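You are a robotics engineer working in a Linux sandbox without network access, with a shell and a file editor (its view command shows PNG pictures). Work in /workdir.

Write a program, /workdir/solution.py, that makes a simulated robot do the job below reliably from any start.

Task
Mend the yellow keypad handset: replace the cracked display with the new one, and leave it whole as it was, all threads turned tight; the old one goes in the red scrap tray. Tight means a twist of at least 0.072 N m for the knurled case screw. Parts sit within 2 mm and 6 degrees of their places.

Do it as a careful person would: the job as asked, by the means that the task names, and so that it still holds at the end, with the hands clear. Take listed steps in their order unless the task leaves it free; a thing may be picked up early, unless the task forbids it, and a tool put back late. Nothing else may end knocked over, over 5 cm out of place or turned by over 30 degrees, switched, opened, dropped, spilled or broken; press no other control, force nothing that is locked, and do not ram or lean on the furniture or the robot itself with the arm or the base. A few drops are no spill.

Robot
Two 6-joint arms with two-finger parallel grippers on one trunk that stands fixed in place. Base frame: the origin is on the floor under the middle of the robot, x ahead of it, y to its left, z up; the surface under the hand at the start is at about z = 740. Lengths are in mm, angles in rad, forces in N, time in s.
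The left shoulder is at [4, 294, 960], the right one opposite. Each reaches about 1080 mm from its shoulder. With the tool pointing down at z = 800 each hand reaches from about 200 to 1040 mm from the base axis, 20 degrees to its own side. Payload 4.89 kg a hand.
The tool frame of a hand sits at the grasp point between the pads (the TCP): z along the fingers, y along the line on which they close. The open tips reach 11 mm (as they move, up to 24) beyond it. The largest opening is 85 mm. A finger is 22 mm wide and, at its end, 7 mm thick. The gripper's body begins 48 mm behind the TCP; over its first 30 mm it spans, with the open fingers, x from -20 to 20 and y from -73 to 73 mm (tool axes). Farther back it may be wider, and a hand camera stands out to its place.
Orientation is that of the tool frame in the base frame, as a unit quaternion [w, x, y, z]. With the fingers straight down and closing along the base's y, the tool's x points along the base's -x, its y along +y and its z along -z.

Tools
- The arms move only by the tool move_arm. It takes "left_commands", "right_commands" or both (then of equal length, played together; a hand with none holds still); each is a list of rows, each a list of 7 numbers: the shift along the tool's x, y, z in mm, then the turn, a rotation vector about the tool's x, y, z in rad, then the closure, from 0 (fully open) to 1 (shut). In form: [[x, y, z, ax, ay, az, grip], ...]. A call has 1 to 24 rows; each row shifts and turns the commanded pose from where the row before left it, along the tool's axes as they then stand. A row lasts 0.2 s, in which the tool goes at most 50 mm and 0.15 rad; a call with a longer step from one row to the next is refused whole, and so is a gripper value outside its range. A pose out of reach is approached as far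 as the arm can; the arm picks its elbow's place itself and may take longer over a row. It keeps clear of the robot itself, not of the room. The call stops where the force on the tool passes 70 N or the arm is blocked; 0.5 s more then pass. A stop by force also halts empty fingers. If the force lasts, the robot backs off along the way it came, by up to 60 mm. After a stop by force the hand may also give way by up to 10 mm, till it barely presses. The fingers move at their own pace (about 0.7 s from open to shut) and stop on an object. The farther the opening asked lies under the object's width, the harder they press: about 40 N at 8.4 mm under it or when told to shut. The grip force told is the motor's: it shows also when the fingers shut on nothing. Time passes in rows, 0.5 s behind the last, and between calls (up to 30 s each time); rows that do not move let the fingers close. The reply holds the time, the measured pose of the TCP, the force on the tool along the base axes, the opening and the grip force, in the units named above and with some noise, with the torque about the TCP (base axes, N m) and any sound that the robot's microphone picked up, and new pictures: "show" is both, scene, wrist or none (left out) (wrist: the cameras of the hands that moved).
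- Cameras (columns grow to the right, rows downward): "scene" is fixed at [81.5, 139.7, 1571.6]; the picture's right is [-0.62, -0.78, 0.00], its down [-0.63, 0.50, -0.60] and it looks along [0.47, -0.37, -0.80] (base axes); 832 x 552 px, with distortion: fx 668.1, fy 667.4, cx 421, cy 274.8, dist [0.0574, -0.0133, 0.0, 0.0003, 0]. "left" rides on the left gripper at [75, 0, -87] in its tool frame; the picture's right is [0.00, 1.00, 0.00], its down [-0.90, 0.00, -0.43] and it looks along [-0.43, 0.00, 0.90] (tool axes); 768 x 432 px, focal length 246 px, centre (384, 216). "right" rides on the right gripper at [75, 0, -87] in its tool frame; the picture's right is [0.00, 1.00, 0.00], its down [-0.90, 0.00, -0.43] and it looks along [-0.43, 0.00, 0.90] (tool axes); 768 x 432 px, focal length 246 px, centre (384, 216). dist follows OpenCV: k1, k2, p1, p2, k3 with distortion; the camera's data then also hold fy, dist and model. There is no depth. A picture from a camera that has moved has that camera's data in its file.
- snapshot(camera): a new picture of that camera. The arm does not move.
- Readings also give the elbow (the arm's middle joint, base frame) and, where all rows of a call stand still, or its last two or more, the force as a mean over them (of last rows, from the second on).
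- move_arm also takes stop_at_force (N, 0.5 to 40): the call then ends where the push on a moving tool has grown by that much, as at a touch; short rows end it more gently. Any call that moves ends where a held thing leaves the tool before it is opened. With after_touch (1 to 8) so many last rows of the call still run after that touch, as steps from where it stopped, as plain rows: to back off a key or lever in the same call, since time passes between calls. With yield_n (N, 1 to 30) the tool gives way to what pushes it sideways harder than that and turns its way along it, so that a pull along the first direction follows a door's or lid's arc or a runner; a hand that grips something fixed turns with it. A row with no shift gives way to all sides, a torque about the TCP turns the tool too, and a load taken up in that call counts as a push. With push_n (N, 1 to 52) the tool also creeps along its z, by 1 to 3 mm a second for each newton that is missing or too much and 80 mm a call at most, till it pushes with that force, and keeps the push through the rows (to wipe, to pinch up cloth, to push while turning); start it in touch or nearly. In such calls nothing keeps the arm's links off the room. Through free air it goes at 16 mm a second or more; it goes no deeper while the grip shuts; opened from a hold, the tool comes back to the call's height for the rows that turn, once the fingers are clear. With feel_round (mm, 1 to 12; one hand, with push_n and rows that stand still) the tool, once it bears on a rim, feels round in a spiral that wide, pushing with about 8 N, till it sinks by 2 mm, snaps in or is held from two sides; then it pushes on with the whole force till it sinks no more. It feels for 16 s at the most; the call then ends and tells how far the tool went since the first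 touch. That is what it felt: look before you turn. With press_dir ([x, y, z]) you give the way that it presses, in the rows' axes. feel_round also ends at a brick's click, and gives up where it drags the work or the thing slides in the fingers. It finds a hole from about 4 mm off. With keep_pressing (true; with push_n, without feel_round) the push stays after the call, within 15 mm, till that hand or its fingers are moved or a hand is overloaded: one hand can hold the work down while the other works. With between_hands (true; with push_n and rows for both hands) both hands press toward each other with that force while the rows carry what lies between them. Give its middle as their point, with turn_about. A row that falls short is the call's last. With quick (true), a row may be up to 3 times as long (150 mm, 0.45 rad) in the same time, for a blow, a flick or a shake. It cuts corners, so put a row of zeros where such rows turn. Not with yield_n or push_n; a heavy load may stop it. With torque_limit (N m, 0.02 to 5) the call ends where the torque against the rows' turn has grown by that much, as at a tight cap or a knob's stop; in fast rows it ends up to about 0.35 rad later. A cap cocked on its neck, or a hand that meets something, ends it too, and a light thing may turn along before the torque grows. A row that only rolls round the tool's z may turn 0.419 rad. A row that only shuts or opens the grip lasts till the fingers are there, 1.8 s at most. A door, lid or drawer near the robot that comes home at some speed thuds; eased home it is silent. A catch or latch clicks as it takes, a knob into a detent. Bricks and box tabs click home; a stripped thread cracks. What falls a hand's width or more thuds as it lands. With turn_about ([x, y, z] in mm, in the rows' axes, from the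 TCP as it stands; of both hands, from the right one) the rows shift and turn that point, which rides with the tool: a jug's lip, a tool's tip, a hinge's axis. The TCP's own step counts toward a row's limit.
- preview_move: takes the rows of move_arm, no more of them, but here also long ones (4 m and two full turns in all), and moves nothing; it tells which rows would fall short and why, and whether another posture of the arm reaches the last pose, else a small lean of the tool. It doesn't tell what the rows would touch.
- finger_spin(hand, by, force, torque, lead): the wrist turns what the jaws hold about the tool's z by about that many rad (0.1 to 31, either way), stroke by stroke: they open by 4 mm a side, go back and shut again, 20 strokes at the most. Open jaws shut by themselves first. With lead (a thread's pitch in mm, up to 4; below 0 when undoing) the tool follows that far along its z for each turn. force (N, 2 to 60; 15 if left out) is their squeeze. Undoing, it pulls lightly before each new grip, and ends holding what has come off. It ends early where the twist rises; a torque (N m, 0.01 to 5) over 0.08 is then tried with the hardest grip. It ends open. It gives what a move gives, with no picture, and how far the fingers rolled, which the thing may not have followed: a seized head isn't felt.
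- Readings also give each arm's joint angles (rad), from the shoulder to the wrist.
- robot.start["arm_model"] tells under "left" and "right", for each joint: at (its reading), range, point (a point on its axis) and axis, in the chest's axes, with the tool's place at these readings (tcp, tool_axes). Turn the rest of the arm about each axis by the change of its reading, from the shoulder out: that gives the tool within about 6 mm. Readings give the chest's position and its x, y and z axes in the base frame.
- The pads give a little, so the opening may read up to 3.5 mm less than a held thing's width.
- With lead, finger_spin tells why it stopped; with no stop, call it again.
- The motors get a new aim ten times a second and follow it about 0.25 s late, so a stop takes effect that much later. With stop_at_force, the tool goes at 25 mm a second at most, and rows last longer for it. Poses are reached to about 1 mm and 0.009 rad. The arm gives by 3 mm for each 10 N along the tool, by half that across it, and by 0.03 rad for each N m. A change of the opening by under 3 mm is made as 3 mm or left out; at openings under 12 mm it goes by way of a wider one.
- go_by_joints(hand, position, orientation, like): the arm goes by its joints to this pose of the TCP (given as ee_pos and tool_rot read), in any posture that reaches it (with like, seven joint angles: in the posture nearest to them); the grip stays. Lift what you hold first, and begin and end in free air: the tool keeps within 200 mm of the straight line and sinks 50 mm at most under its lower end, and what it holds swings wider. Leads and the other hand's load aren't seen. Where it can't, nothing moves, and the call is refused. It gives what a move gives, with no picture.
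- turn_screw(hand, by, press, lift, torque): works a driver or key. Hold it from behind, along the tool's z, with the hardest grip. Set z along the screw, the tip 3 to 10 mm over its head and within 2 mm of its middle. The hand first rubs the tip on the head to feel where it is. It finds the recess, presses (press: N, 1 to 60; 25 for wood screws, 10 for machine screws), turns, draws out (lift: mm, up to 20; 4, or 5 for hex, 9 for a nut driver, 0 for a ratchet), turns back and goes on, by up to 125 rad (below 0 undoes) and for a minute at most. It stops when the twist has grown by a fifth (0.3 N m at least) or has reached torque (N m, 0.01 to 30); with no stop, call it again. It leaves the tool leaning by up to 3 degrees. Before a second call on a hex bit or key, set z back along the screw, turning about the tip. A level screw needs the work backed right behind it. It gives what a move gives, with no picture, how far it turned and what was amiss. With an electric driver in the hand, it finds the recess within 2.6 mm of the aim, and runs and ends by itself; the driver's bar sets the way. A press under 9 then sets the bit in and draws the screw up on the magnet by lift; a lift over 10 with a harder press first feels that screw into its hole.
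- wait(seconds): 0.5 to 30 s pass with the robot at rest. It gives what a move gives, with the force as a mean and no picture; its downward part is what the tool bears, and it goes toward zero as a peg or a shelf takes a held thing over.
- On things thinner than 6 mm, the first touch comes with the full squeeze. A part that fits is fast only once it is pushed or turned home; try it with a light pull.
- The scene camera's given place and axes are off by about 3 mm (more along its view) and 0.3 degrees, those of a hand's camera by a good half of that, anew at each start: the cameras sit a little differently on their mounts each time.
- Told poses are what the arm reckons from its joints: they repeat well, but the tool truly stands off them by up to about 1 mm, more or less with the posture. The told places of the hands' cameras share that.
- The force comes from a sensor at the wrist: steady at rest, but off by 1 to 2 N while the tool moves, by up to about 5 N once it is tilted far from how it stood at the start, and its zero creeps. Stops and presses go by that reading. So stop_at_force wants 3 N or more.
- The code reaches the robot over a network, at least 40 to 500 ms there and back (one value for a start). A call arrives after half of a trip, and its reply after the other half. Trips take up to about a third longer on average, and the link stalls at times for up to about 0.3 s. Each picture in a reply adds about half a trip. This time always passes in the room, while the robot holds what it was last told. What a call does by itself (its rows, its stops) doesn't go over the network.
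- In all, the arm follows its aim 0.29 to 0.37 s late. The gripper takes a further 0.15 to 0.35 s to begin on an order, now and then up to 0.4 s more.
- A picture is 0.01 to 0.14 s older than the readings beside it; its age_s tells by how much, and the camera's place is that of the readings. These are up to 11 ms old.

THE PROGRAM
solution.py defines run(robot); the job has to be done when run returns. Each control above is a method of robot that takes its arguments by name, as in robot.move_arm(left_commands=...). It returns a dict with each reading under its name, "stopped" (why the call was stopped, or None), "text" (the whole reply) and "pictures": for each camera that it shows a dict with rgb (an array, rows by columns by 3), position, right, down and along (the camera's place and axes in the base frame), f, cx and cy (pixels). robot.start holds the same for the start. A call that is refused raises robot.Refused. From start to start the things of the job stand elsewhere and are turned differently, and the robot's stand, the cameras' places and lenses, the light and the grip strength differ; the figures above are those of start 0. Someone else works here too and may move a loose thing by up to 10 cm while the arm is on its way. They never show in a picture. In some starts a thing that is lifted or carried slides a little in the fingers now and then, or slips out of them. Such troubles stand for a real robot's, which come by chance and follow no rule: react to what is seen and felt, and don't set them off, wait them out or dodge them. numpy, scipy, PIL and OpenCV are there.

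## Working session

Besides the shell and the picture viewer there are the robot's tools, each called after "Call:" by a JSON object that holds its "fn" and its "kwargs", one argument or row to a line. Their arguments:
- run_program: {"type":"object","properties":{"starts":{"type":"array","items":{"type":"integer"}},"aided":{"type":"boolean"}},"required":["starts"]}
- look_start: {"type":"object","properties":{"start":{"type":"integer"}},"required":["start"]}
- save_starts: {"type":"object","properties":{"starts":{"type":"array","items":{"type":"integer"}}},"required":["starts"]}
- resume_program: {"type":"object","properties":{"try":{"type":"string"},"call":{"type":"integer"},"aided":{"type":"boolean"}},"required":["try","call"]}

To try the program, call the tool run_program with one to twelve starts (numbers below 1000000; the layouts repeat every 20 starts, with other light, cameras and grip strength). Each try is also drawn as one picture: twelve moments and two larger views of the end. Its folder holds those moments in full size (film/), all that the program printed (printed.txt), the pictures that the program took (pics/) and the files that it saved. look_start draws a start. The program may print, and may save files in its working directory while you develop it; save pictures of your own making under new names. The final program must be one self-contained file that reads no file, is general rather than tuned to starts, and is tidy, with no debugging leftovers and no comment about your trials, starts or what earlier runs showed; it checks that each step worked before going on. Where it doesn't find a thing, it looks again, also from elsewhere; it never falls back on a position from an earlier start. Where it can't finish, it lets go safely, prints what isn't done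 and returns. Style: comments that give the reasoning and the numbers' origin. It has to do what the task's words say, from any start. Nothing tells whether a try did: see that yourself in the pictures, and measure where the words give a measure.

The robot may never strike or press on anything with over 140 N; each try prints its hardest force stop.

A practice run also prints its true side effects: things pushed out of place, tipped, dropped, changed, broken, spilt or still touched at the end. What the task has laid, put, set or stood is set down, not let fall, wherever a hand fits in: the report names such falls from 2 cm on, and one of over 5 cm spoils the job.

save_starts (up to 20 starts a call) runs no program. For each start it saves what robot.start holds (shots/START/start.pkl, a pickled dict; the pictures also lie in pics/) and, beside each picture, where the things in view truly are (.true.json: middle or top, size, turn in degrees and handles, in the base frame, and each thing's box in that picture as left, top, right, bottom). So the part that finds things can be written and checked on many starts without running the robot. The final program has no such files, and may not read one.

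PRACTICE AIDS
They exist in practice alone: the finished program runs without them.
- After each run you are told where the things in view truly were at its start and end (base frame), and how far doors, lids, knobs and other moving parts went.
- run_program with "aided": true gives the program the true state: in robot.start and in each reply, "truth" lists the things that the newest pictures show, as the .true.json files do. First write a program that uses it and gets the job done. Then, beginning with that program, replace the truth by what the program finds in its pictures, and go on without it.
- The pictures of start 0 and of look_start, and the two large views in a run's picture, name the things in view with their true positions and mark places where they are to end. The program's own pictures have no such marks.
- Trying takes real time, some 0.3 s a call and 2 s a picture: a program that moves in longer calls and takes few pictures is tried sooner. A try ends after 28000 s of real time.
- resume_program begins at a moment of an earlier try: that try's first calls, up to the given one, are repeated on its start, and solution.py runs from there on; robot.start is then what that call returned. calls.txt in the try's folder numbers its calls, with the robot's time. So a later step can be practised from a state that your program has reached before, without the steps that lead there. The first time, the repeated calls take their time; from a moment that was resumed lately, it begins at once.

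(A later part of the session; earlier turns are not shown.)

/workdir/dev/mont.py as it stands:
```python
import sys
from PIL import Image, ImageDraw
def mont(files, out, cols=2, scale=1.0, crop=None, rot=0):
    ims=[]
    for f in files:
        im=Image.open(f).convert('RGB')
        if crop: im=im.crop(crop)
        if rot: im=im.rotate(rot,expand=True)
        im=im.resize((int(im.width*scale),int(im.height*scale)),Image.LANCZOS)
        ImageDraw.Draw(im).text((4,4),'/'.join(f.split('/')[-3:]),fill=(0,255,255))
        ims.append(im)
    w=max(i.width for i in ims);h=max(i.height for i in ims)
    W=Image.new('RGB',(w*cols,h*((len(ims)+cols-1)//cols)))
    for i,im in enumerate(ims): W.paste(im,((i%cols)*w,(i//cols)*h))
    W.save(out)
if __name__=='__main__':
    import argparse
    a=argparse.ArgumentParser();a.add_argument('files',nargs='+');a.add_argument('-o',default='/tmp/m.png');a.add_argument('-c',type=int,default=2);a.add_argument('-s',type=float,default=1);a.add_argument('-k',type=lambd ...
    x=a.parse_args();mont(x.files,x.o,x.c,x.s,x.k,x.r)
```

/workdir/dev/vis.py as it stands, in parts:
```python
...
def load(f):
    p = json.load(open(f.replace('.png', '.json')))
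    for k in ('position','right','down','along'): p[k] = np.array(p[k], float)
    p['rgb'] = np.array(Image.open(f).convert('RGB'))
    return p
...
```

View /tmp/m.png

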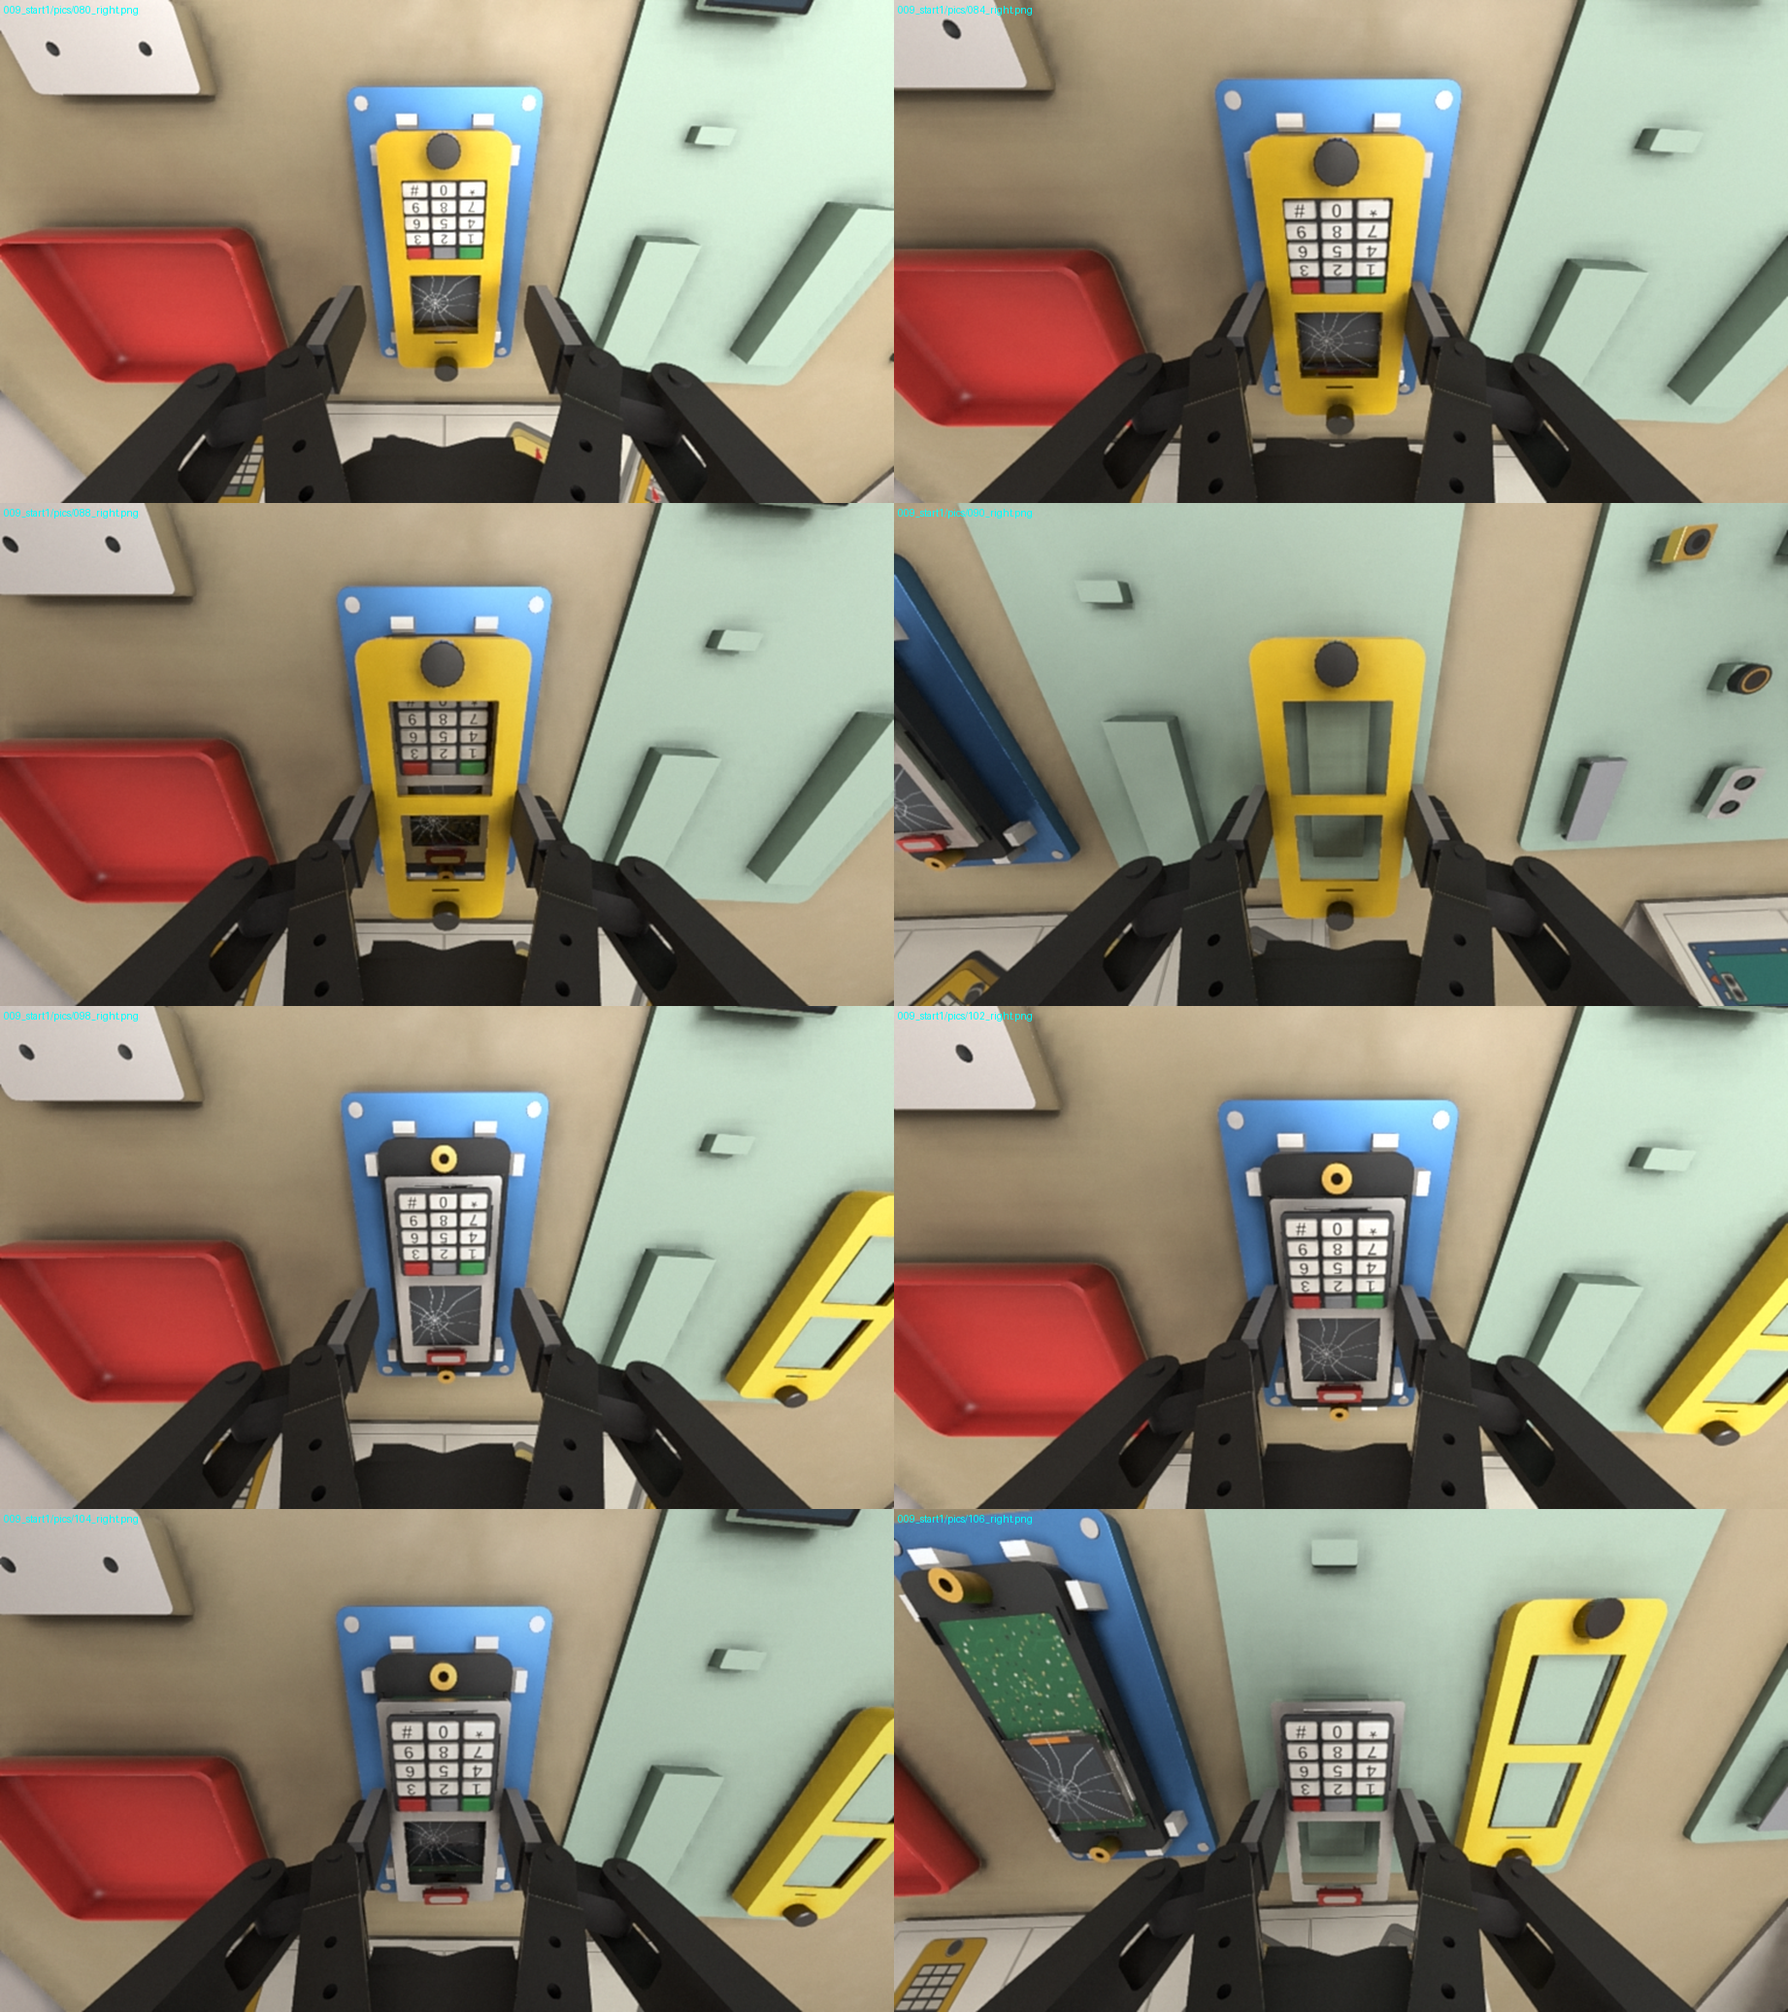

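View /tmp/m2.png

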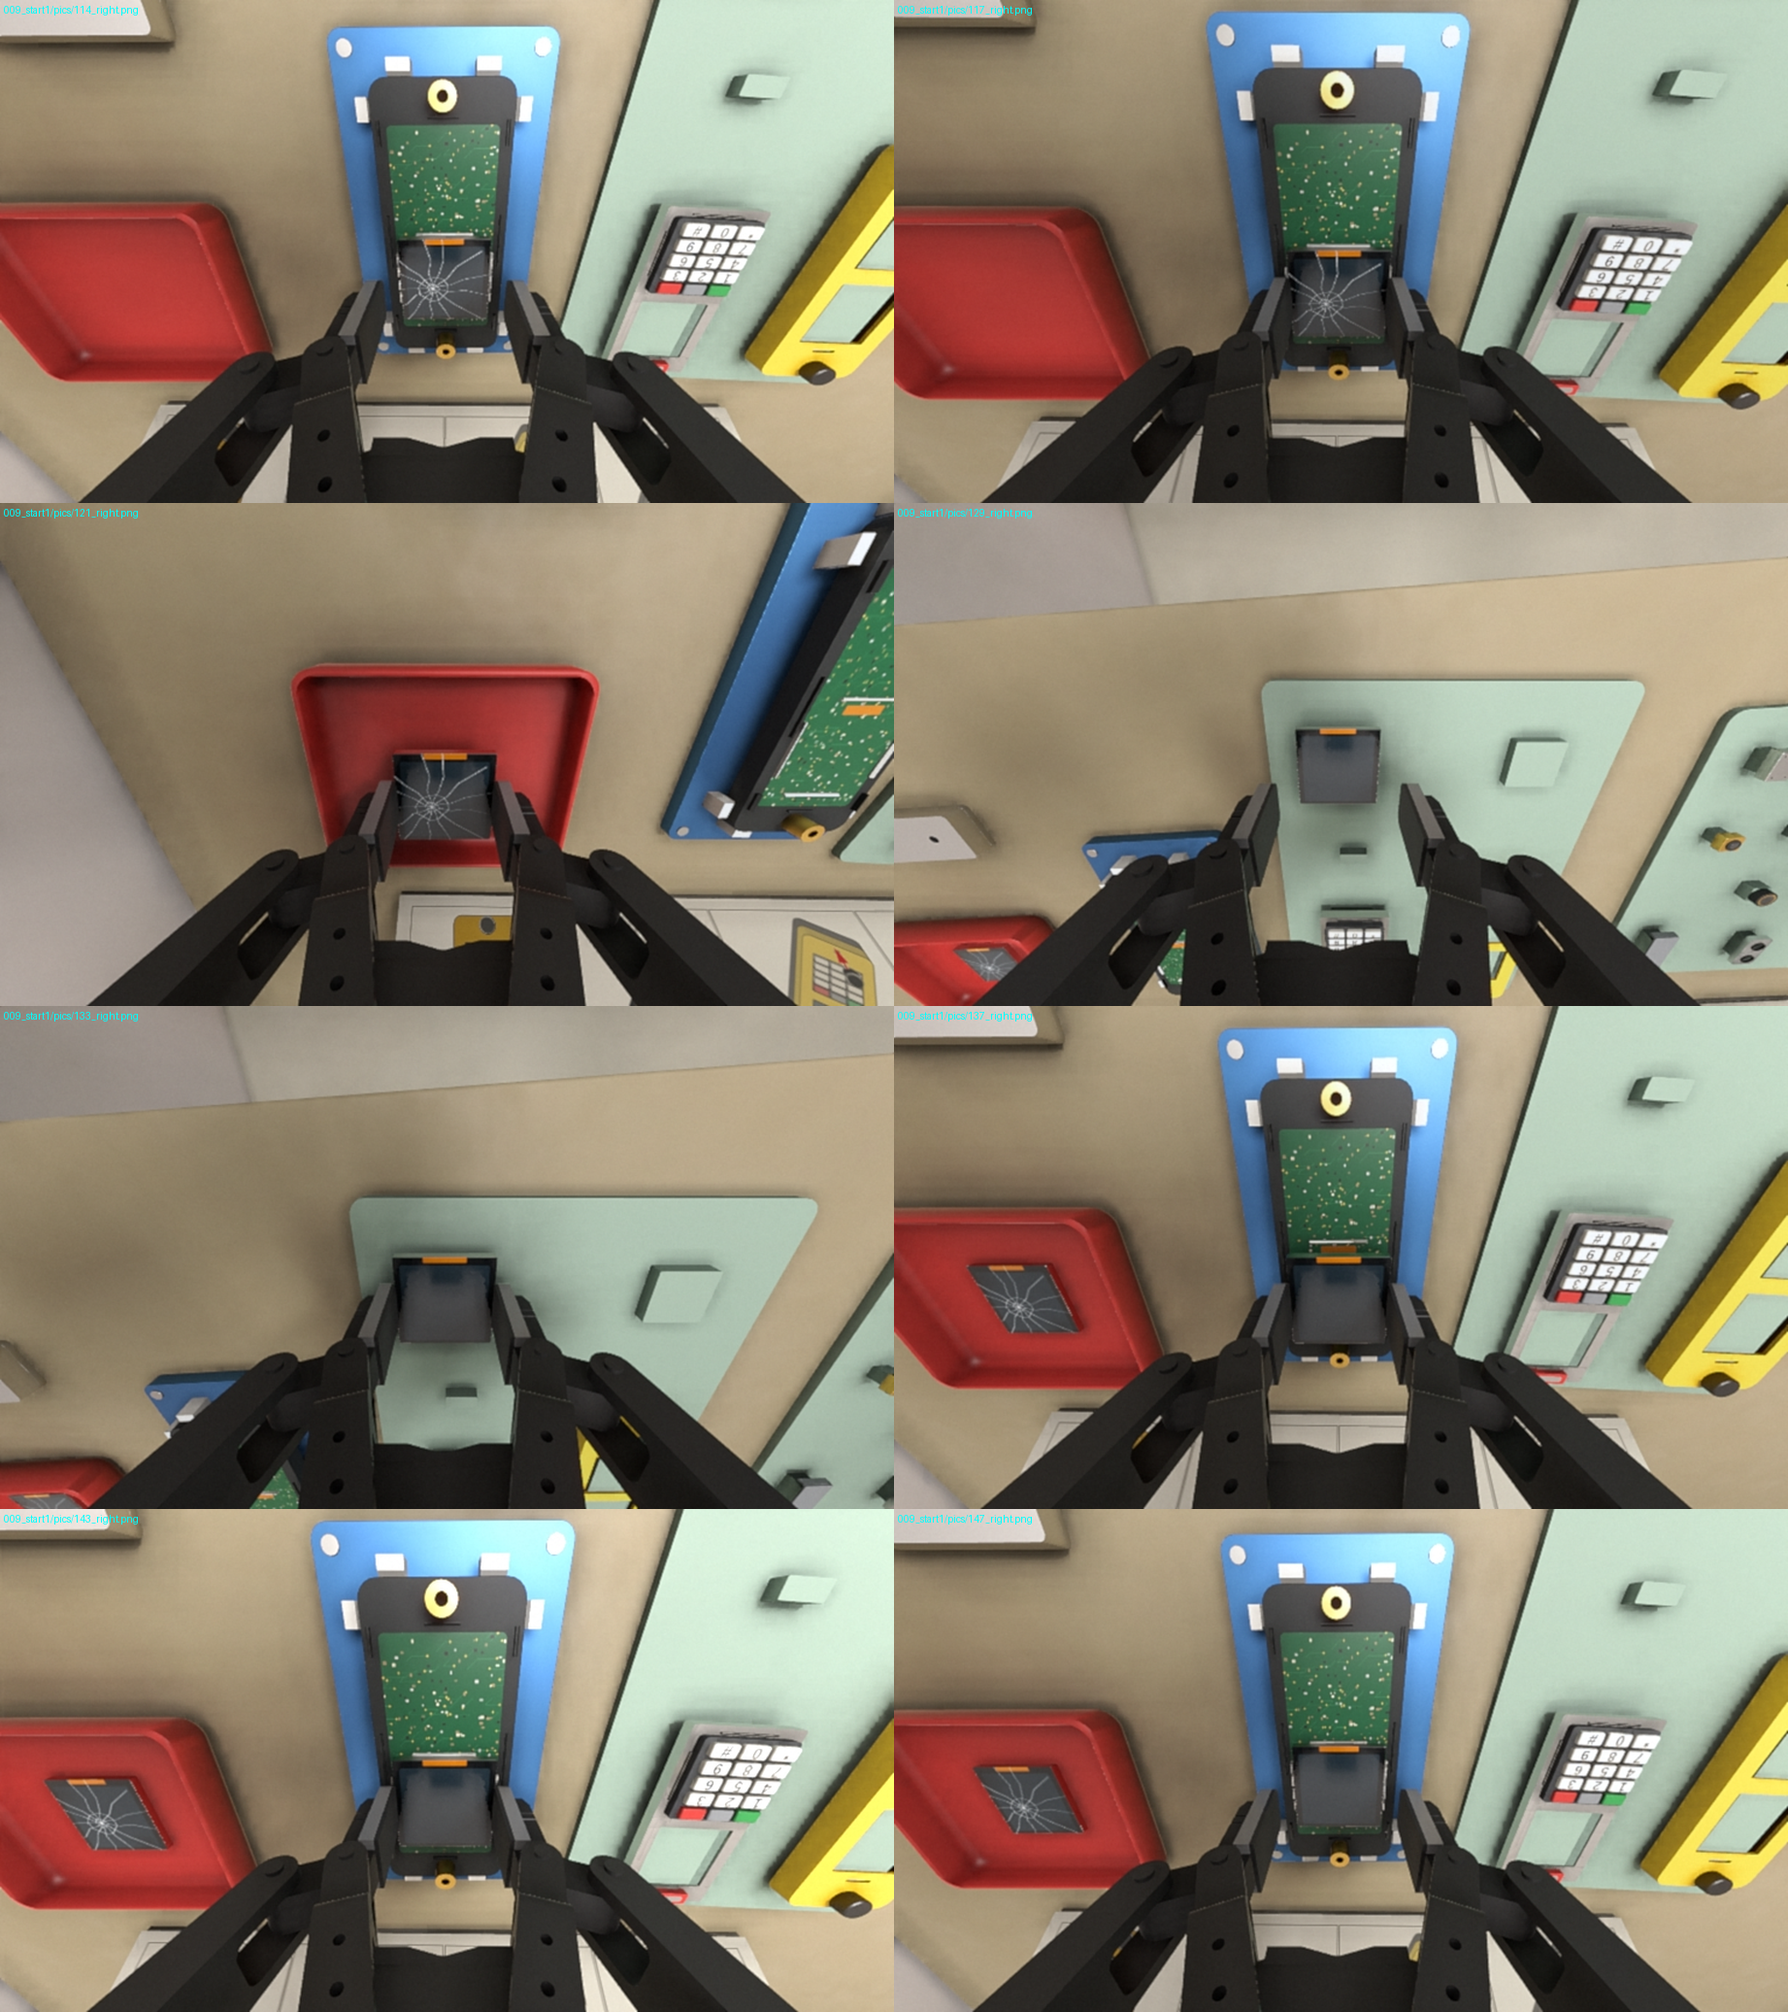

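```bash
cd /workdir; python - <<'E'
import pickle,numpy as np
for s in range(20):
    d=pickle.load(open(f'shots/{s}/start.pkl','rb'))
    p=d['pictures']['right']
    from scipy.spatial.transform import Rotation as Rot
    q=d['right_tool_rot'];R=Rot.from_quat([*q[1:],q[0]]).as_matrix()
    print(s,p['rgb'].shape,p['f'],p['cx'],p['cy'],p.get('dist'),np.round(R.T@(p['position']-d['right_ee_pos']),1),np.round(R.T@p['along'],3),d['right_ee_pos'],d['left_ee_pos'],np.round(np.median(p['rgb'][:200].reshape(-1,3),0)))
E
grep -E "^(at |grip|above|seat|press|cover down|retainer down|tray)" runs/009_start1/printed.txt | cut -c1-170
```

```text
0 (432, 768, 3) 245.5 384.0 216.0 None [ 75.1   0.4 -88.3] [-0.43  -0.001  0.903] [392.9, -399.5, 1089.6] [558.4, 51.2, 1056.7] [177. 172. 151.]
1 (432, 768, 3) 245.5 384.0 216.0 None [ 75.5  -0.6 -88.4] [-0.43   0.     0.903] [489.3, -468.3, 1073.3] [559.4, 36.0, 1076.3] [178. 169. 153.]
2 (432, 768, 3) 245.5 384.0 216.0 None [ 75.4   0.4 -88. ] [-0.432 -0.001  0.902] [464.1, -381.6, 1072.2] [560.0, -25.1, 1081.4] [160. 156. 144.]
3 (432, 768, 3) 245.5 384.0 216.0 None [ 75.8   0.5 -87.8] [-0.431  0.     0.902] [382.0, -410.1, 1053.9] [560.1, -2.5, 1001.4] [195. 180. 157.]
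4 (432, 768, 3) 245.5 384.0 216.0 None [ 74.5  -0.2 -88. ] [-0.429 -0.001  0.903] [499.0, -410.2, 1007.9] [556.6, 65.5, 1053.3] [171. 154. 130.]
5 (432, 768, 3) 245.5 384.0 216.0 None [ 74.5   0.8 -88.6] [-0.43  -0.     0.903] [428.9, -361.6, 1092.3] [560.2, -17.7, 1068.3] [145. 145. 125.]
6 (432, 768, 3) 245.5 384.0 216.0 None [ 75.6   0.4 -88. ] [-0.428 -0.001  0.904] [526.2, -559.8, 996.8] [474.4, 7.6, 1097.6] [166. 162. 142.]
7 (432, 768, 3) 245.5 384.0 216.0 None [ 75.2  -0.8 -88. ] [-0.43   0.     0.903] [432.6, -444.1, 1005.6] [560.1, -19.6, 1014.0] [123. 124. 114.]
8 (432, 768, 3) 245.5 384.0 216.0 None [ 74.8   0.8 -88.3] [-0.431 -0.001  0.902] [488.4, -396.9, 1013.8] [560.3, 6.0, 1014.1] [135. 129. 112.]
9 (432, 768, 3) 245.5 384.0 216.0 None [ 75.3   0.5 -88.1] [-0.43  -0.001  0.903] [483.4, -410.6, 1026.4] [559.5, 34.6, 1037.3] [157. 149. 132.]
10 (432, 768, 3) 245.5 384.0 216.0 None [ 76.    0.3 -88.2] [-0.43  -0.001  0.903] [357.3, -432.0, 1087.9] [559.6, 30.3, 1078.0] [183. 176. 161.]
11 (432, 768, 3) 245.5 384.0 216.0 None [ 74.2  -0.4 -88.1] [-0.429  0.     0.903] [394.8, -398.4, 1020.4] [554.6, 79.1, 1010.0] [199. 196. 179.]
12 (432, 768, 3) 245.5 384.0 216.0 None [ 75.8   0.  -87.9] [-0.431 -0.     0.902] [391.9, -400.9, 1072.6] [557.9, 48.5, 1055.4] [228. 219. 189.]
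13 (432, 768, 3) 245.5 384.0 216.0 None [ 75.4   0.9 -88.1] [-0.429  0.001  0.904] [432.5, -356.7, 991.9] [560.5, 19.3, 1029.8] [200. 194. 168.]
14 (432, 768, 3) 245.5 384.0 216.0 None [ 74.6  -0.1 -88.1] [-0.431 -0.     0.902] [437.1, -351.6, 1040.7] [554.7, 79.4, 1031.6] [122. 114. 100.]
15 (432, 768, 3) 245.5 384.0 216.0 None [ 75.3  -0.8 -87.9] [-0.43  -0.001  0.903] [441.0, -345.7, 1067.6] [559.9, 25.6, 1048.6] [184. 176. 158.]
16 (432, 768, 3) 245.5 384.0 216.0 None [ 75.2  -0.7 -87.8] [-0.431  0.     0.902] [372.5, -418.7, 995.7] [558.6, -47.9, 1042.3] [140. 136. 120.]
17 (432, 768, 3) 245.5 384.0 216.0 None [ 75.6   0.8 -87.7] [-0.433 -0.001  0.902] [454.4, -405.7, 1033.7] [559.8, 39.5, 1081.4] [145. 136. 118.]
18 (432, 768, 3) 245.5 384.0 216.0 None [ 74.4  -0.4 -88.1] [-0.429 -0.     0.903] [507.9, -384.8, 1016.3] [559.2, 38.9, 1026.3] [145. 137. 115.]
19 (432, 768, 3) 245.5 384.0 216.0 None [ 75.7   0.1 -88.2] [-0.429  0.     0.903] [389.8, -403.4, 1074.9] [646.3, 12.2, 1012.2] [154. 141. 118.]
at screw t=20.8 p=[ 674.1 -260.   798.8] c=[ 674. -260.  799.] rot=[ 0.006 -0.    -2.859] F=[0.2 0.5 0.7] T=[-0.06  0.03  0.01] w=21.8 ff=0.0  
at screw t=91.7 p=[ 795.7 -259.7  799.5] c=[ 795.8 -259.8  799.4] rot=[-0.006 -0.003 -2.865] F=[0.1 0.1 0.2] T=[-0.03  0.01  0.01] w=20.7 ff=0.1  
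at cover t=157.2 p=[ 735.1 -259.9  783.9] c=[ 735.1 -259.9  783.9] rot=[ 0.002 -0.004 -0.002] F=[0.2  0.45 0.17] T=[-0.01  0.01  0.01] w=70.7 ff=0.0  
grip t=158.8 p=[ 735.2 -259.9  784.1] c=[ 735.1 -259.9  783.9] rot=[ 0.002 -0.006 -0.002] F=[0.1  0.46 0.36] T=[-0.08  0.    0.  ] w=58.1 ff=32.1  
cover down t=168.5 p=[761.3 -32.5 771.6] c=[761.2 -32.7 771.6] rot=[ 0.    -0.002 -0.066] F=[0.1 0.2 1. ] T=[-0.03 -0.08  0.01] w=58.1 ff=32.2 stopped in row 5 (right han
grip ret t=176.0 p=[ 730.5 -259.8  784.4] c=[ 730.2 -260.1  784. ] rot=[ 0.     0.002 -0.002] F=[-0.09  1.13  1.62] T=[-0.11  0.03  0.  ] w=50.0 ff=31.7  
retainer down t=183.1 p=[ 769.3 -132.   774.2] c=[ 769.5 -132.   774.2] rot=[-0.004  0.    -0.07 ] F=[0.8 0.2 1.6] T=[-0.02  0.11  0.02] w=50.0 ff=31.9 stopped in row 5 (
grip disp t=189.9 p=[ 755.3 -259.5  785.9] c=[ 755.2 -259.8  785.1] rot=[ 0.    -0.002  0.004] F=[0.04 0.31 1.53] T=[-0.11  0.06  0.  ] w=43.9 ff=31.7  
tray t=196.9 p=[ 774.5 -440.2  767.7] c=[ 775.2 -440.   767.7] rot=[ 0.002 -0.002  0.004] F=[0.6 0.9 0.9] T=[-0.13  0.09  0.02] w=43.9 ff=31.8 stopped in row 5 (right han
grip new t=205.7 p=[ 600.1 -131.6  774.9] c=[ 600.  -131.8  775. ] rot=[ 0.004 -0.002 -0.068] F=[ 0.18 -0.05  0.79] T=[-0.01  0.03  0.02] w=43.9 ff=39.8  
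above t=211.3 p=[ 755.1 -259.5  788.8] c=[ 755.2 -259.5  788.9] rot=[-0.006 -0.002 -0.006] F=[0.3 0.5 0.6] T=[-0.08  0.04  0.02] w=43.9 ff=39.8  
seat 785.9 t=213.3 p=[ 755.1 -259.5  785.5] c=[ 755.2 -259.5  785.5] rot=[-0.004 -0.002 -0.006] F=[-0.2  0.3  1.4] T=[-0.06 -0.02  0.02] w=43.9 ff=40.1 stopped in row 7 (
press t=215.0 p=[ 755.1 -259.5  785.3] c=[ 755.2 -259.5  784. ] rot=[-0.004 -0.002 -0.006] F=[-0.89 -0.08  4.47] T=[0.08 0.02 0.04] w=43.9 ff=39.7  
grip ret t=222.8 p=[ 769.  -132.   774.5] c=[ 769.2 -132.   774.4] rot=[ 0.002  0.004 -0.066] F=[0.14 0.25 0.61] T=[-0.03  0.03  0.03] w=50.0 ff=31.8  
above t=228.2 p=[ 730.7 -259.9  788.2] c=[ 730.6 -259.8  788.3] rot=[-0.002  0.002 -0.004] F=[0.1 0.1 0.2] T=[-0.02  0.01  0.02] w=50.0 ff=31.4  
seat 784.4 t=230.1 p=[ 730.5 -259.9  785.5] c=[ 730.6 -259.9  785.5] rot=[-0.002  0.002 -0.002] F=[-0.9 -0.4  0.7] T=[ 0.06 -0.11  0.01] w=50.0 ff=31.7 stopped in row 6 (
press t=231.7 p=[ 730.3 -259.8  785.1] c=[ 730.6 -259.9  784. ] rot=[-0.002 -0.002 -0.004] F=[-1.1  -0.08  2.28] T=[-0.01 -0.11  0.02] w=50.0 ff=32.3  
grip cover t=239.6 p=[760.8 -32.7 771.8] c=[761.1 -32.6 771.8] rot=[-0.002  0.    -0.066] F=[0.31 0.25 0.67] T=[-0.06  0.07  0.01] w=58.1 ff=31.6  
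above t=246.4 p=[ 735.  -260.2  790.4] c=[ 735.1 -260.   790.2] rot=[0.    0.002 0.   ] F=[-0.1  0.1  0.3] T=[-0.01 -0.03  0.02] w=58.1 ff=31.8  
seat 784.1 t=248.6 p=[ 735.2 -260.1  784.9] c=[ 735.1 -260.   784.9] rot=[0.    0.002 0.   ] F=[0.  0.  0.9] T=[-0.01 -0.04  0.  ] w=58.1 ff=31.4 stopped in row 8 (right 
press t=250.2 p=[ 735.2 -260.1  784.5] c=[ 735.1 -260.   783.4] rot=[ 0.002 -0.002  0.   ] F=[-0.95  0.09  2.92] T=[ 0.04 -0.13 -0.02] w=58.1 ff=31.6  
at screw t=258.2 p=[ 674.1 -259.8  803.5] c=[ 674.  -259.9  803.4] rot=[0.003 0.003 2.937] F=[ 0.  -0.1  0.6] T=[0.02 0.   0.02] w=23.5 ff=0.2  
```

```bash
cd /workdir; python dev/mont.py shots/{0,2,3,4,5,6,7,8,9,10,11,12,13,14,15,16,17,18,19,1}/pics/000_right.png -o /tmp/m.png -c 4 -s 0.6
```

```text
(no output)
```

View /tmp/m.png

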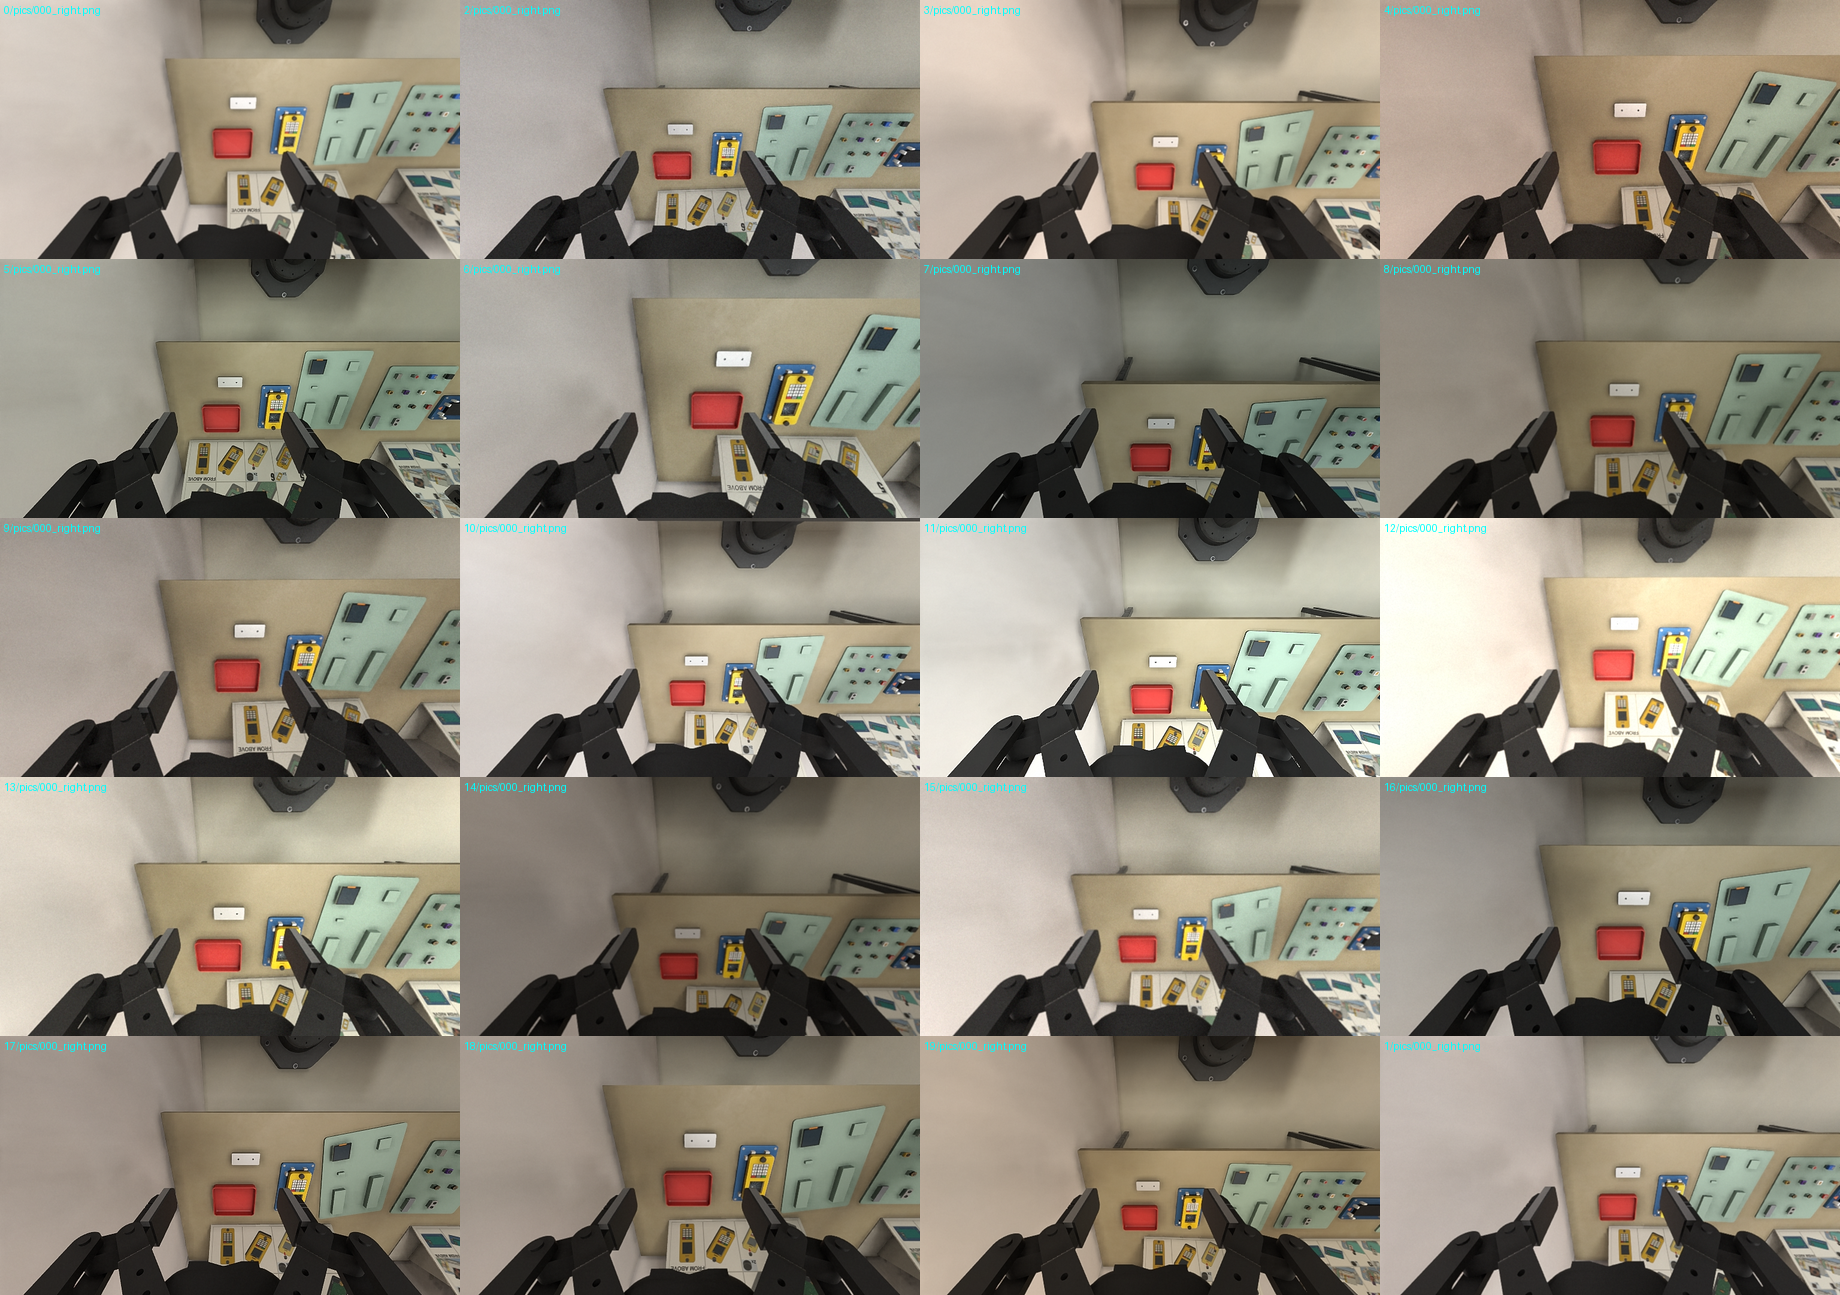

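```bash
mkdir -p /workdir/src; cd /workdir; cat > src/vision.py <<'E'
import cv2
import numpy as np
from scipy.spatial.transform import Rotation


# --------------------------------------------------------------------------- poses

def pose(xyz=(0, 0, 0), turn=(0, 0, 0)):
    """4 x 4 pose from a place and a rotation vector."""
    T = np.eye(4)
    T[:3, :3] = Rotation.from_rotvec(turn).as_matrix()
    T[:3, 3] = xyz
    return T


def flat(x, y, z, yaw=0.0):
    return pose((x, y, z), (0, 0, yaw))


def inv(T):
    return np.linalg.inv(T)


def apply(T, points):
    return np.asarray(points, float) @ T[:3, :3].T + T[:3, 3]


def twist(T):
    """Shift and rotation vector of a pose, as six numbers."""
    return np.r_[T[:3, 3], Rotation.from_matrix(T[:3, :3]).as_rotvec()]


def yaw_of(T):
    return float(np.arctan2(T[1, 0], T[0, 0]))


def tilt_of(T):
    return float(np.arccos(np.clip(T[2, 2], -1, 1)))


def levelled(T):
    return flat(*T[:3, 3], yaw_of(T))


def wrap(angle):
    return (angle + np.pi) % (2 * np.pi) - np.pi


def finger_reach(opening):
    """How far the fingertips stand beyond the TCP: they ride on links 57 mm long."""
    return np.sqrt(57.15 ** 2 - (opening / 2 - 4.9) ** 2) - 32.8


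# --------------------------------------------------------------------------- edge models

# Colour differences (weights of R, G, B) that rise across an edge from outside to inside.
LIGHT = np.array([1, 1, 1]) / 3
YELLOW = np.array([0.5, 0.5, -1])
GREEN = np.array([-1.0, 1, 0])
RED = np.array([1, -0.5, -0.5])
ORANGE = np.array([1.0, 0, -1])
PALE = np.array([1.0, 0, 0])


def outline(centre, size, colour, radius=0.0, wall=0.0, hole=False, spacing=2.0):
    """Edge samples round a level, rounded rectangle (a circle where the radius is half the size).

    A row holds the point, the outward normal in the plane, the colour weights and the height of the
    side wall below the point. Where that wall faces the camera, its foot is the edge that shows.
    """
    a, b = size[0] / 2 - radius, size[1] / 2 - radius
    samples = []
    for k, (far, half) in enumerate(((a, b), (b, a), (a, b), (b, a))):
        out = np.array([np.cos(k * np.pi / 2), np.sin(k * np.pi / 2)])
        along = np.array([-out[1], out[0]])
        usable = half - (0 if radius else min(1.0, half / 2))   # blur rounds sharp corners off
        count = int(np.ceil(2 * usable / spacing))
        for s in (np.arange(count) + 0.5) / max(count, 1) * 2 - 1:
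            samples.append(((far + radius) * out + s * usable * along, out))
        count = int(np.ceil(radius * np.pi / 2 / spacing))
        for t in (np.arange(count) + 0.5) / max(count, 1) * np.pi / 2:
            normal = np.cos(t) * out + np.sin(t) * along
            samples.append((far * out + half * along + radius * normal, normal))
    sign = -1 if hole else 1
    return np.array([[centre[0] + p[0], centre[1] + p[1], centre[2], *(sign * n), *colour, wall]
                     for p, n in samples])


def disc(centre, diameter, colour, wall=0.0, hole=False, spacing=1.5):
    return outline(centre, (diameter, diameter), colour, diameter / 2, wall, hole, spacing)


def shifted(edges, xyz):
    edges = edges.copy()
    edges[:, :3] += xyz
    return edges


def edge_points(edges, T, eye):
    """The samples as seen from the eye: points in the part's frame, and normals in the base frame."""
    points = edges[:, :3].copy()
    normals = np.c_[edges[:, 3:5], np.zeros(len(edges))] @ T[:3, :3].T
    facing = np.sum((eye - apply(T, points)) * normals, 1) > 0
    points[facing, 2] -= edges[facing, 8]
    return points, normals


# --------------------------------------------------------------------------- pictures

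class View:
    """A picture of the hand camera, with the camera's pose and the part of it that the gripper hides."""

    def __init__(self, picture, tool, opening, mount):
        self.told = np.eye(4)
        axes = np.column_stack([picture[k] for k in ('right', 'down', 'along')])
        self.told[:3, :3] = Rotation.from_matrix(axes).as_matrix()
        self.told[:3, 3] = picture['position']
        self.camera = self.told @ mount
        self.tool = tool
        self.focal = np.array([picture['f'], picture.get('fy', picture['f'])])
        self.centre = np.array([picture['cx'], picture['cy']]) - 0.5
        rgb = picture['rgb'].astype(np.float32)
        self.free = self._free_of_gripper(rgb.shape[:2], opening)
        # Contrast thresholds are given for a picture whose bright quarter begins at 1.
        self.rgb = cv2.GaussianBlur(rgb, (0, 0), 0.6) / np.percentile(rgb[self.free > 0].mean(1), 75)

    def project(self, points, camera=None):
        local = apply(inv(self.camera if camera is None else camera), points)
        return self.centre + self.focal * local[..., :2] / np.maximum(local[..., 2:], 1.0)

    def sample(self, image, pixels):
        pixels = pixels.astype(np.float32)
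        return cv2.remap(image, pixels[..., 0], pixels[..., 1], cv2.INTER_LINEAR, borderValue=0)

    def _free_of_gripper(self, shape, opening):
        free = np.full(shape, 1, np.uint8)
        tip, inner = finger_reach(opening), opening / 2
        for side in (-1, 1):
            pad = [(x, y, z) for x in (-11, 11) for y in (inner, inner + 7.5) for z in (tip, tip - 38)]
            links = [(x, y, z) for x in (-14, 14) for y, z in
                     ((inner + 6, tip - 38), (inner + 27, tip - 36))]
            links += [(x, y, -62) for x in (-20, 20) for y in (8, 64)]
            for box in (pad, links):
                pixels = self.project(apply(self.tool, np.array(box) * (1, side, 1)))
                cv2.fillConvexPoly(free, cv2.convexHull(np.round(pixels).astype(np.int32)), 0)
        palm = [(x, y, z) for x in (-20, 20) for y in (-30, 30) for z in (-50, -70)]
        pixels = self.project(apply(self.tool, palm))
        cv2.fillConvexPoly(free, cv2.convexHull(np.round(pixels).astype(np.int32)), 0)
        # The margin covers the error of the camera's told mount.
        return cv2.erode(free, np.ones((9, 9), np.uint8), borderValue=0).astype(np.float32)

    def find_edges(self, edges, T, reach):
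        """Looks across each sample for its edge, up to reach pixels either way.

        Returns the samples in sight: their points, the edge's normal and place in the picture, and
        whether one was found.
        """
        points, normals = edge_points(edges, T, self.camera[:3, 3])
        world = apply(T, points)
        at = self.project(world)
        tangent = self.project(world + 0.1 * np.cross(T[:3, 2], normals)) - at
        tangent /= np.linalg.norm(tangent, axis=1, keepdims=True) + 1e-9
        across = np.c_[tangent[:, 1], -tangent[:, 0]]
        across *= np.sign(np.sum(across * (self.project(world + 0.1 * normals) - at), 1))[:, None]
        seen = self.sample(self.free, at[None])[0] > 0.99
        offsets = np.arange(-reach - 1.5, reach + 1.51, 0.5)
        line = at[:, None] + offsets[None, :, None] * across[:, None]
        rgb = sum(self.sample(self.rgb, line + s * tangent[:, None]) for s in (-1, 0, 1)) / 3
        profile = np.einsum('nkc,nc->nk', rgb, edges[:, 5:8])
        step = profile[:, :-4] - profile[:, 4:]
        left, mid, right = step[:, :-2], step[:, 1:-1], step[:, 2:]
        offsets = offsets[3:-3]
        # Of the peaks, a near one is preferred unless a far one is much stronger.
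        worth = np.where((mid >= left) & (mid > right) & (mid > 0.035),
                         np.sqrt(np.abs(mid)) / (1 + (offsets / reach) ** 2), 0)
        rows, best = np.arange(len(at)), worth.argmax(1)
        left, mid, right = left[rows, best], mid[rows, best], right[rows, best]
        found = worth[rows, best] > 0
        fine = np.where(found, 0.25 * (right - left) / np.maximum(2 * mid - left - right, 1e-6), 0)
        place = at + (offsets[best] + fine)[:, None] * across
        return points[seen], across[seen], place[seen], found[seen]

    def fit(self, edges, T, spread, reaches=(4, 2.5, 1.5, 1.5)):
        """Refines a part's pose by its edges. Spread: how far each of the six numbers may be off.

        Returns the pose and the share of the samples in sight that lie on an edge.
        """
        start, change = T, np.zeros(6)
        for reach in reaches:
            points, across, place, found = self.find_edges(edges, T, reach)
            if found.sum() < 6:
                return T, 0.0

            def misses(c):
                at = self.project(apply(start @ pose(c[:3], c[3:]), points[found]))
                return np.sum((at - place[found]) * across[found], 1)

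            change = robust_solve(misses, change, spread, reach)
            T = start @ pose(change[:3], change[3:])
        return T, np.sum(np.abs(misses(change)) < 0.7) / max(len(points), 0.3 * len(edges))

    def search(self, edges, centre, reach, yaws, cell):
        """The level pose within reach of the centre (and at its height) that suits the edges best."""
        cells = int(np.ceil(reach / cell))
        margin = int(np.ceil(np.hypot(edges[:, 0], edges[:, 1]).max() / cell)) + 1
        axis = np.arange(-cells - margin, cells + margin + 1) * cell
        grid = np.stack([*np.meshgrid(axis, axis, indexing='ij'), np.zeros((len(axis),) * 2)], -1) + centre
        blur = max(0.5, 0.5 * cell * self.focal[0] / np.linalg.norm(self.camera[:3, 3] - centre))
        smooth = cv2.GaussianBlur(self.rgb, (0, 0), blur)
        maps = {}

        def slopes(height, colour):
            """Unit gradients of a top view at that height; faint ones count for less."""
            if (height, colour) not in maps:
                pixels = self.project(grid + (0, 0, height))
                top = cv2.GaussianBlur(self.sample(smooth, pixels) @ np.float32(colour), (0, 0), 0.8)
                gx, gy = np.gradient(top)
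                scale = (self.sample(self.free, pixels) > 0.99) / (np.hypot(gx, gy) + np.float32(0.02))
                maps[height, colour] = gx * scale, gy * scale
            return maps[height, colour]

        best, size = (-np.inf, None), 2 * cells + 1
        for yaw in yaws:
            T = flat(*centre, yaw)
            points, normals = edge_points(edges, T, self.camera[:3, 3])
            corners = np.round((apply(T, points) - centre)[:, :2] / cell).astype(int) + margin
            score = np.zeros((size, size), np.float32)
            for (i, j), point, normal, edge in zip(corners, points, normals.astype(np.float32), edges):
                gx, gy = slopes(point[2], tuple(edge[5:8]))
                score -= normal[0] * gx[i:i + size, j:j + size] + normal[1] * gy[i:i + size, j:j + size]
            i, j = np.unravel_index(score.argmax(), score.shape)
            if score[i, j] > best[0]:
                best = score[i, j], flat(*(centre + np.array([i - cells, j - cells, 0]) * cell), yaw)
        return best[1], best[0] / len(edges)


def robust_solve(misses, start, spread, reach):
    """Least squares on misses in pixels, with outliers faded out and each unknown held near zero."""
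    x, spread = np.array(start, float), np.array(spread, float)
    for scale in np.geomspace(max(reach, 0.5), max(reach / 4, 0.4), 4):
        now = misses(x)
        slope = np.column_stack([(misses(x + 1e-3 * d) - now) / 1e-3 for d in np.diag(spread)])
        # Neighbouring samples err alike, so each counts as good to a pixel only.
        weight = 1 / (1 + (now / scale) ** 2) ** 2
        normal = slope.T @ (weight[:, None] * slope) + np.eye(len(x))
        x -= spread * np.linalg.solve(normal, slope.T @ (weight * now) + x / spread)
    return x
E
cat > dev/data.py <<'E'
import sys, json, glob, re, numpy as np, cv2
from PIL import Image
sys.path.insert(0,'/workdir/src')
from vision import *
MNT=np.eye(4); MNT[:3,:3]=Rotation.from_matrix(np.array([[0,1,0],[-0.903,0,-0.43],[-0.43,0,0.903]]).T).as_matrix(); MNT[:3,3]=[75.3,0,-88.1]
def loadpic(f):
    p=json.load(open(f.replace('.png','.json'))); p['rgb']=np.array(Image.open(f).convert('RGB')); return p
def view(f, w=85, mount=np.eye(4)):
    p=loadpic(f); T=np.eye(4); T[:3,:3]=np.column_stack([p[k] for k in ('right','down','along')]); T[:3,3]=p['position']
    v=View(p, T@inv(MNT), w, mount); v.raw=p['rgb']; return v
def draw(v, items, s=3, reach=1.5, mask=True, pad=25, full=False):
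    im=cv2.resize(v.raw,None,fx=s,fy=s,interpolation=cv2.INTER_CUBIC)
    if mask:
        cs,_=cv2.findContours(cv2.resize(v.free.astype(np.uint8),None,fx=s,fy=s,interpolation=0),cv2.RETR_LIST,cv2.CHAIN_APPROX_NONE); cv2.drawContours(im,cs,-1,(255,0,255),1)
    A=[]
    for e,T in items:
        pts,ac,pl,fo=v.find_edges(e,T,reach)
        if not len(pts): continue
        at=v.project(apply(T,pts)); A.append(at); m=np.sum((at-pl)*ac,1)
        for a,f,mm in zip(at,fo,m):
            cv2.circle(im,tuple(np.round(((a+0.5)*s-0.5)*16).astype(int)),20,(0,255,0) if f and abs(mm)<0.7 else (255,0,0),-1,cv2.LINE_AA,4)
    if A and not full:
        A=np.vstack(A); lo=np.maximum(A.min(0)-pad,0).astype(int)*s; hi=(A.max(0)+pad).astype(int)*s
        im=im[lo[1]:hi[1],lo[0]:hi[0]]
    return im
def ortho(v,T,z,half=(80,40),res=0.125,grid=10):
    u=np.arange(half[0],-half[0]-1e-6,-res); w=np.arange(half[1],-half[1]-1e-6,-res)
    U,V=np.meshgrid(u,w,indexing='ij'); px=v.project(apply(T,np.stack([U,V,np.full_like(U,z)],-1))).astype(np.float32)
    im=cv2.remap(v.raw,px[...,0],px[...,1],cv2.INTER_CUBIC); ov=im.copy()
    for a in np.arange(-(half[0]//grid)*grid,half[0]+1,grid):
        r=int(round((half[0]-a)/res)); cv2.line(ov,(0,r),(im.shape[1],r),(255,0,255),1); cv2.putText(im,str(int(a)),(2,r-2),0,0.4,(0,255,255),1)
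    for a in np.arange(-(half[1]//grid)*grid,half[1]+1,grid):
        r=int(round((half[1]-a)/res)); cv2.line(ov,(r,0),(r,im.shape[0]),(255,0,255),1); cv2.putText(im,str(int(a)),(r+2,12),0,0.4,(0,255,255),1)
    return cv2.addWeighted(im,0.7,ov,0.3,0)
def save(ims,f='/tmp/m.png',cols=None):
    cols=cols or len(ims); rows=[]
    for i in range(0,len(ims),cols):
        r=ims[i:i+cols]; h=max(x.shape[0] for x in r)
        rows.append(np.concatenate([np.pad(x,((0,h-x.shape[0]+4),(0,4),(0,0))) for x in r],1))
    w=max(r.shape[1] for r in rows)
    Image.fromarray(np.concatenate([np.pad(r,((0,0),(0,w-r.shape[1]),(0,0))) for r in rows],0)).save(f)
def P(run,n): return glob.glob(f'/workdir/runs/{run:03d}_*/pics/{n:03d}_right.png')[0]
E
cat > /tmp/t.py <<'E'
import sys; sys.path.insert(0,'/workdir/dev')
from data import *
save([draw(view(P(9,n),w),[],s=1) for n,w in ((6,85),(80,70),(84,58),(104,50),(121,44),(78,22))],cols=2)
E
python /tmp/t.py
```

```text
(no output)
```

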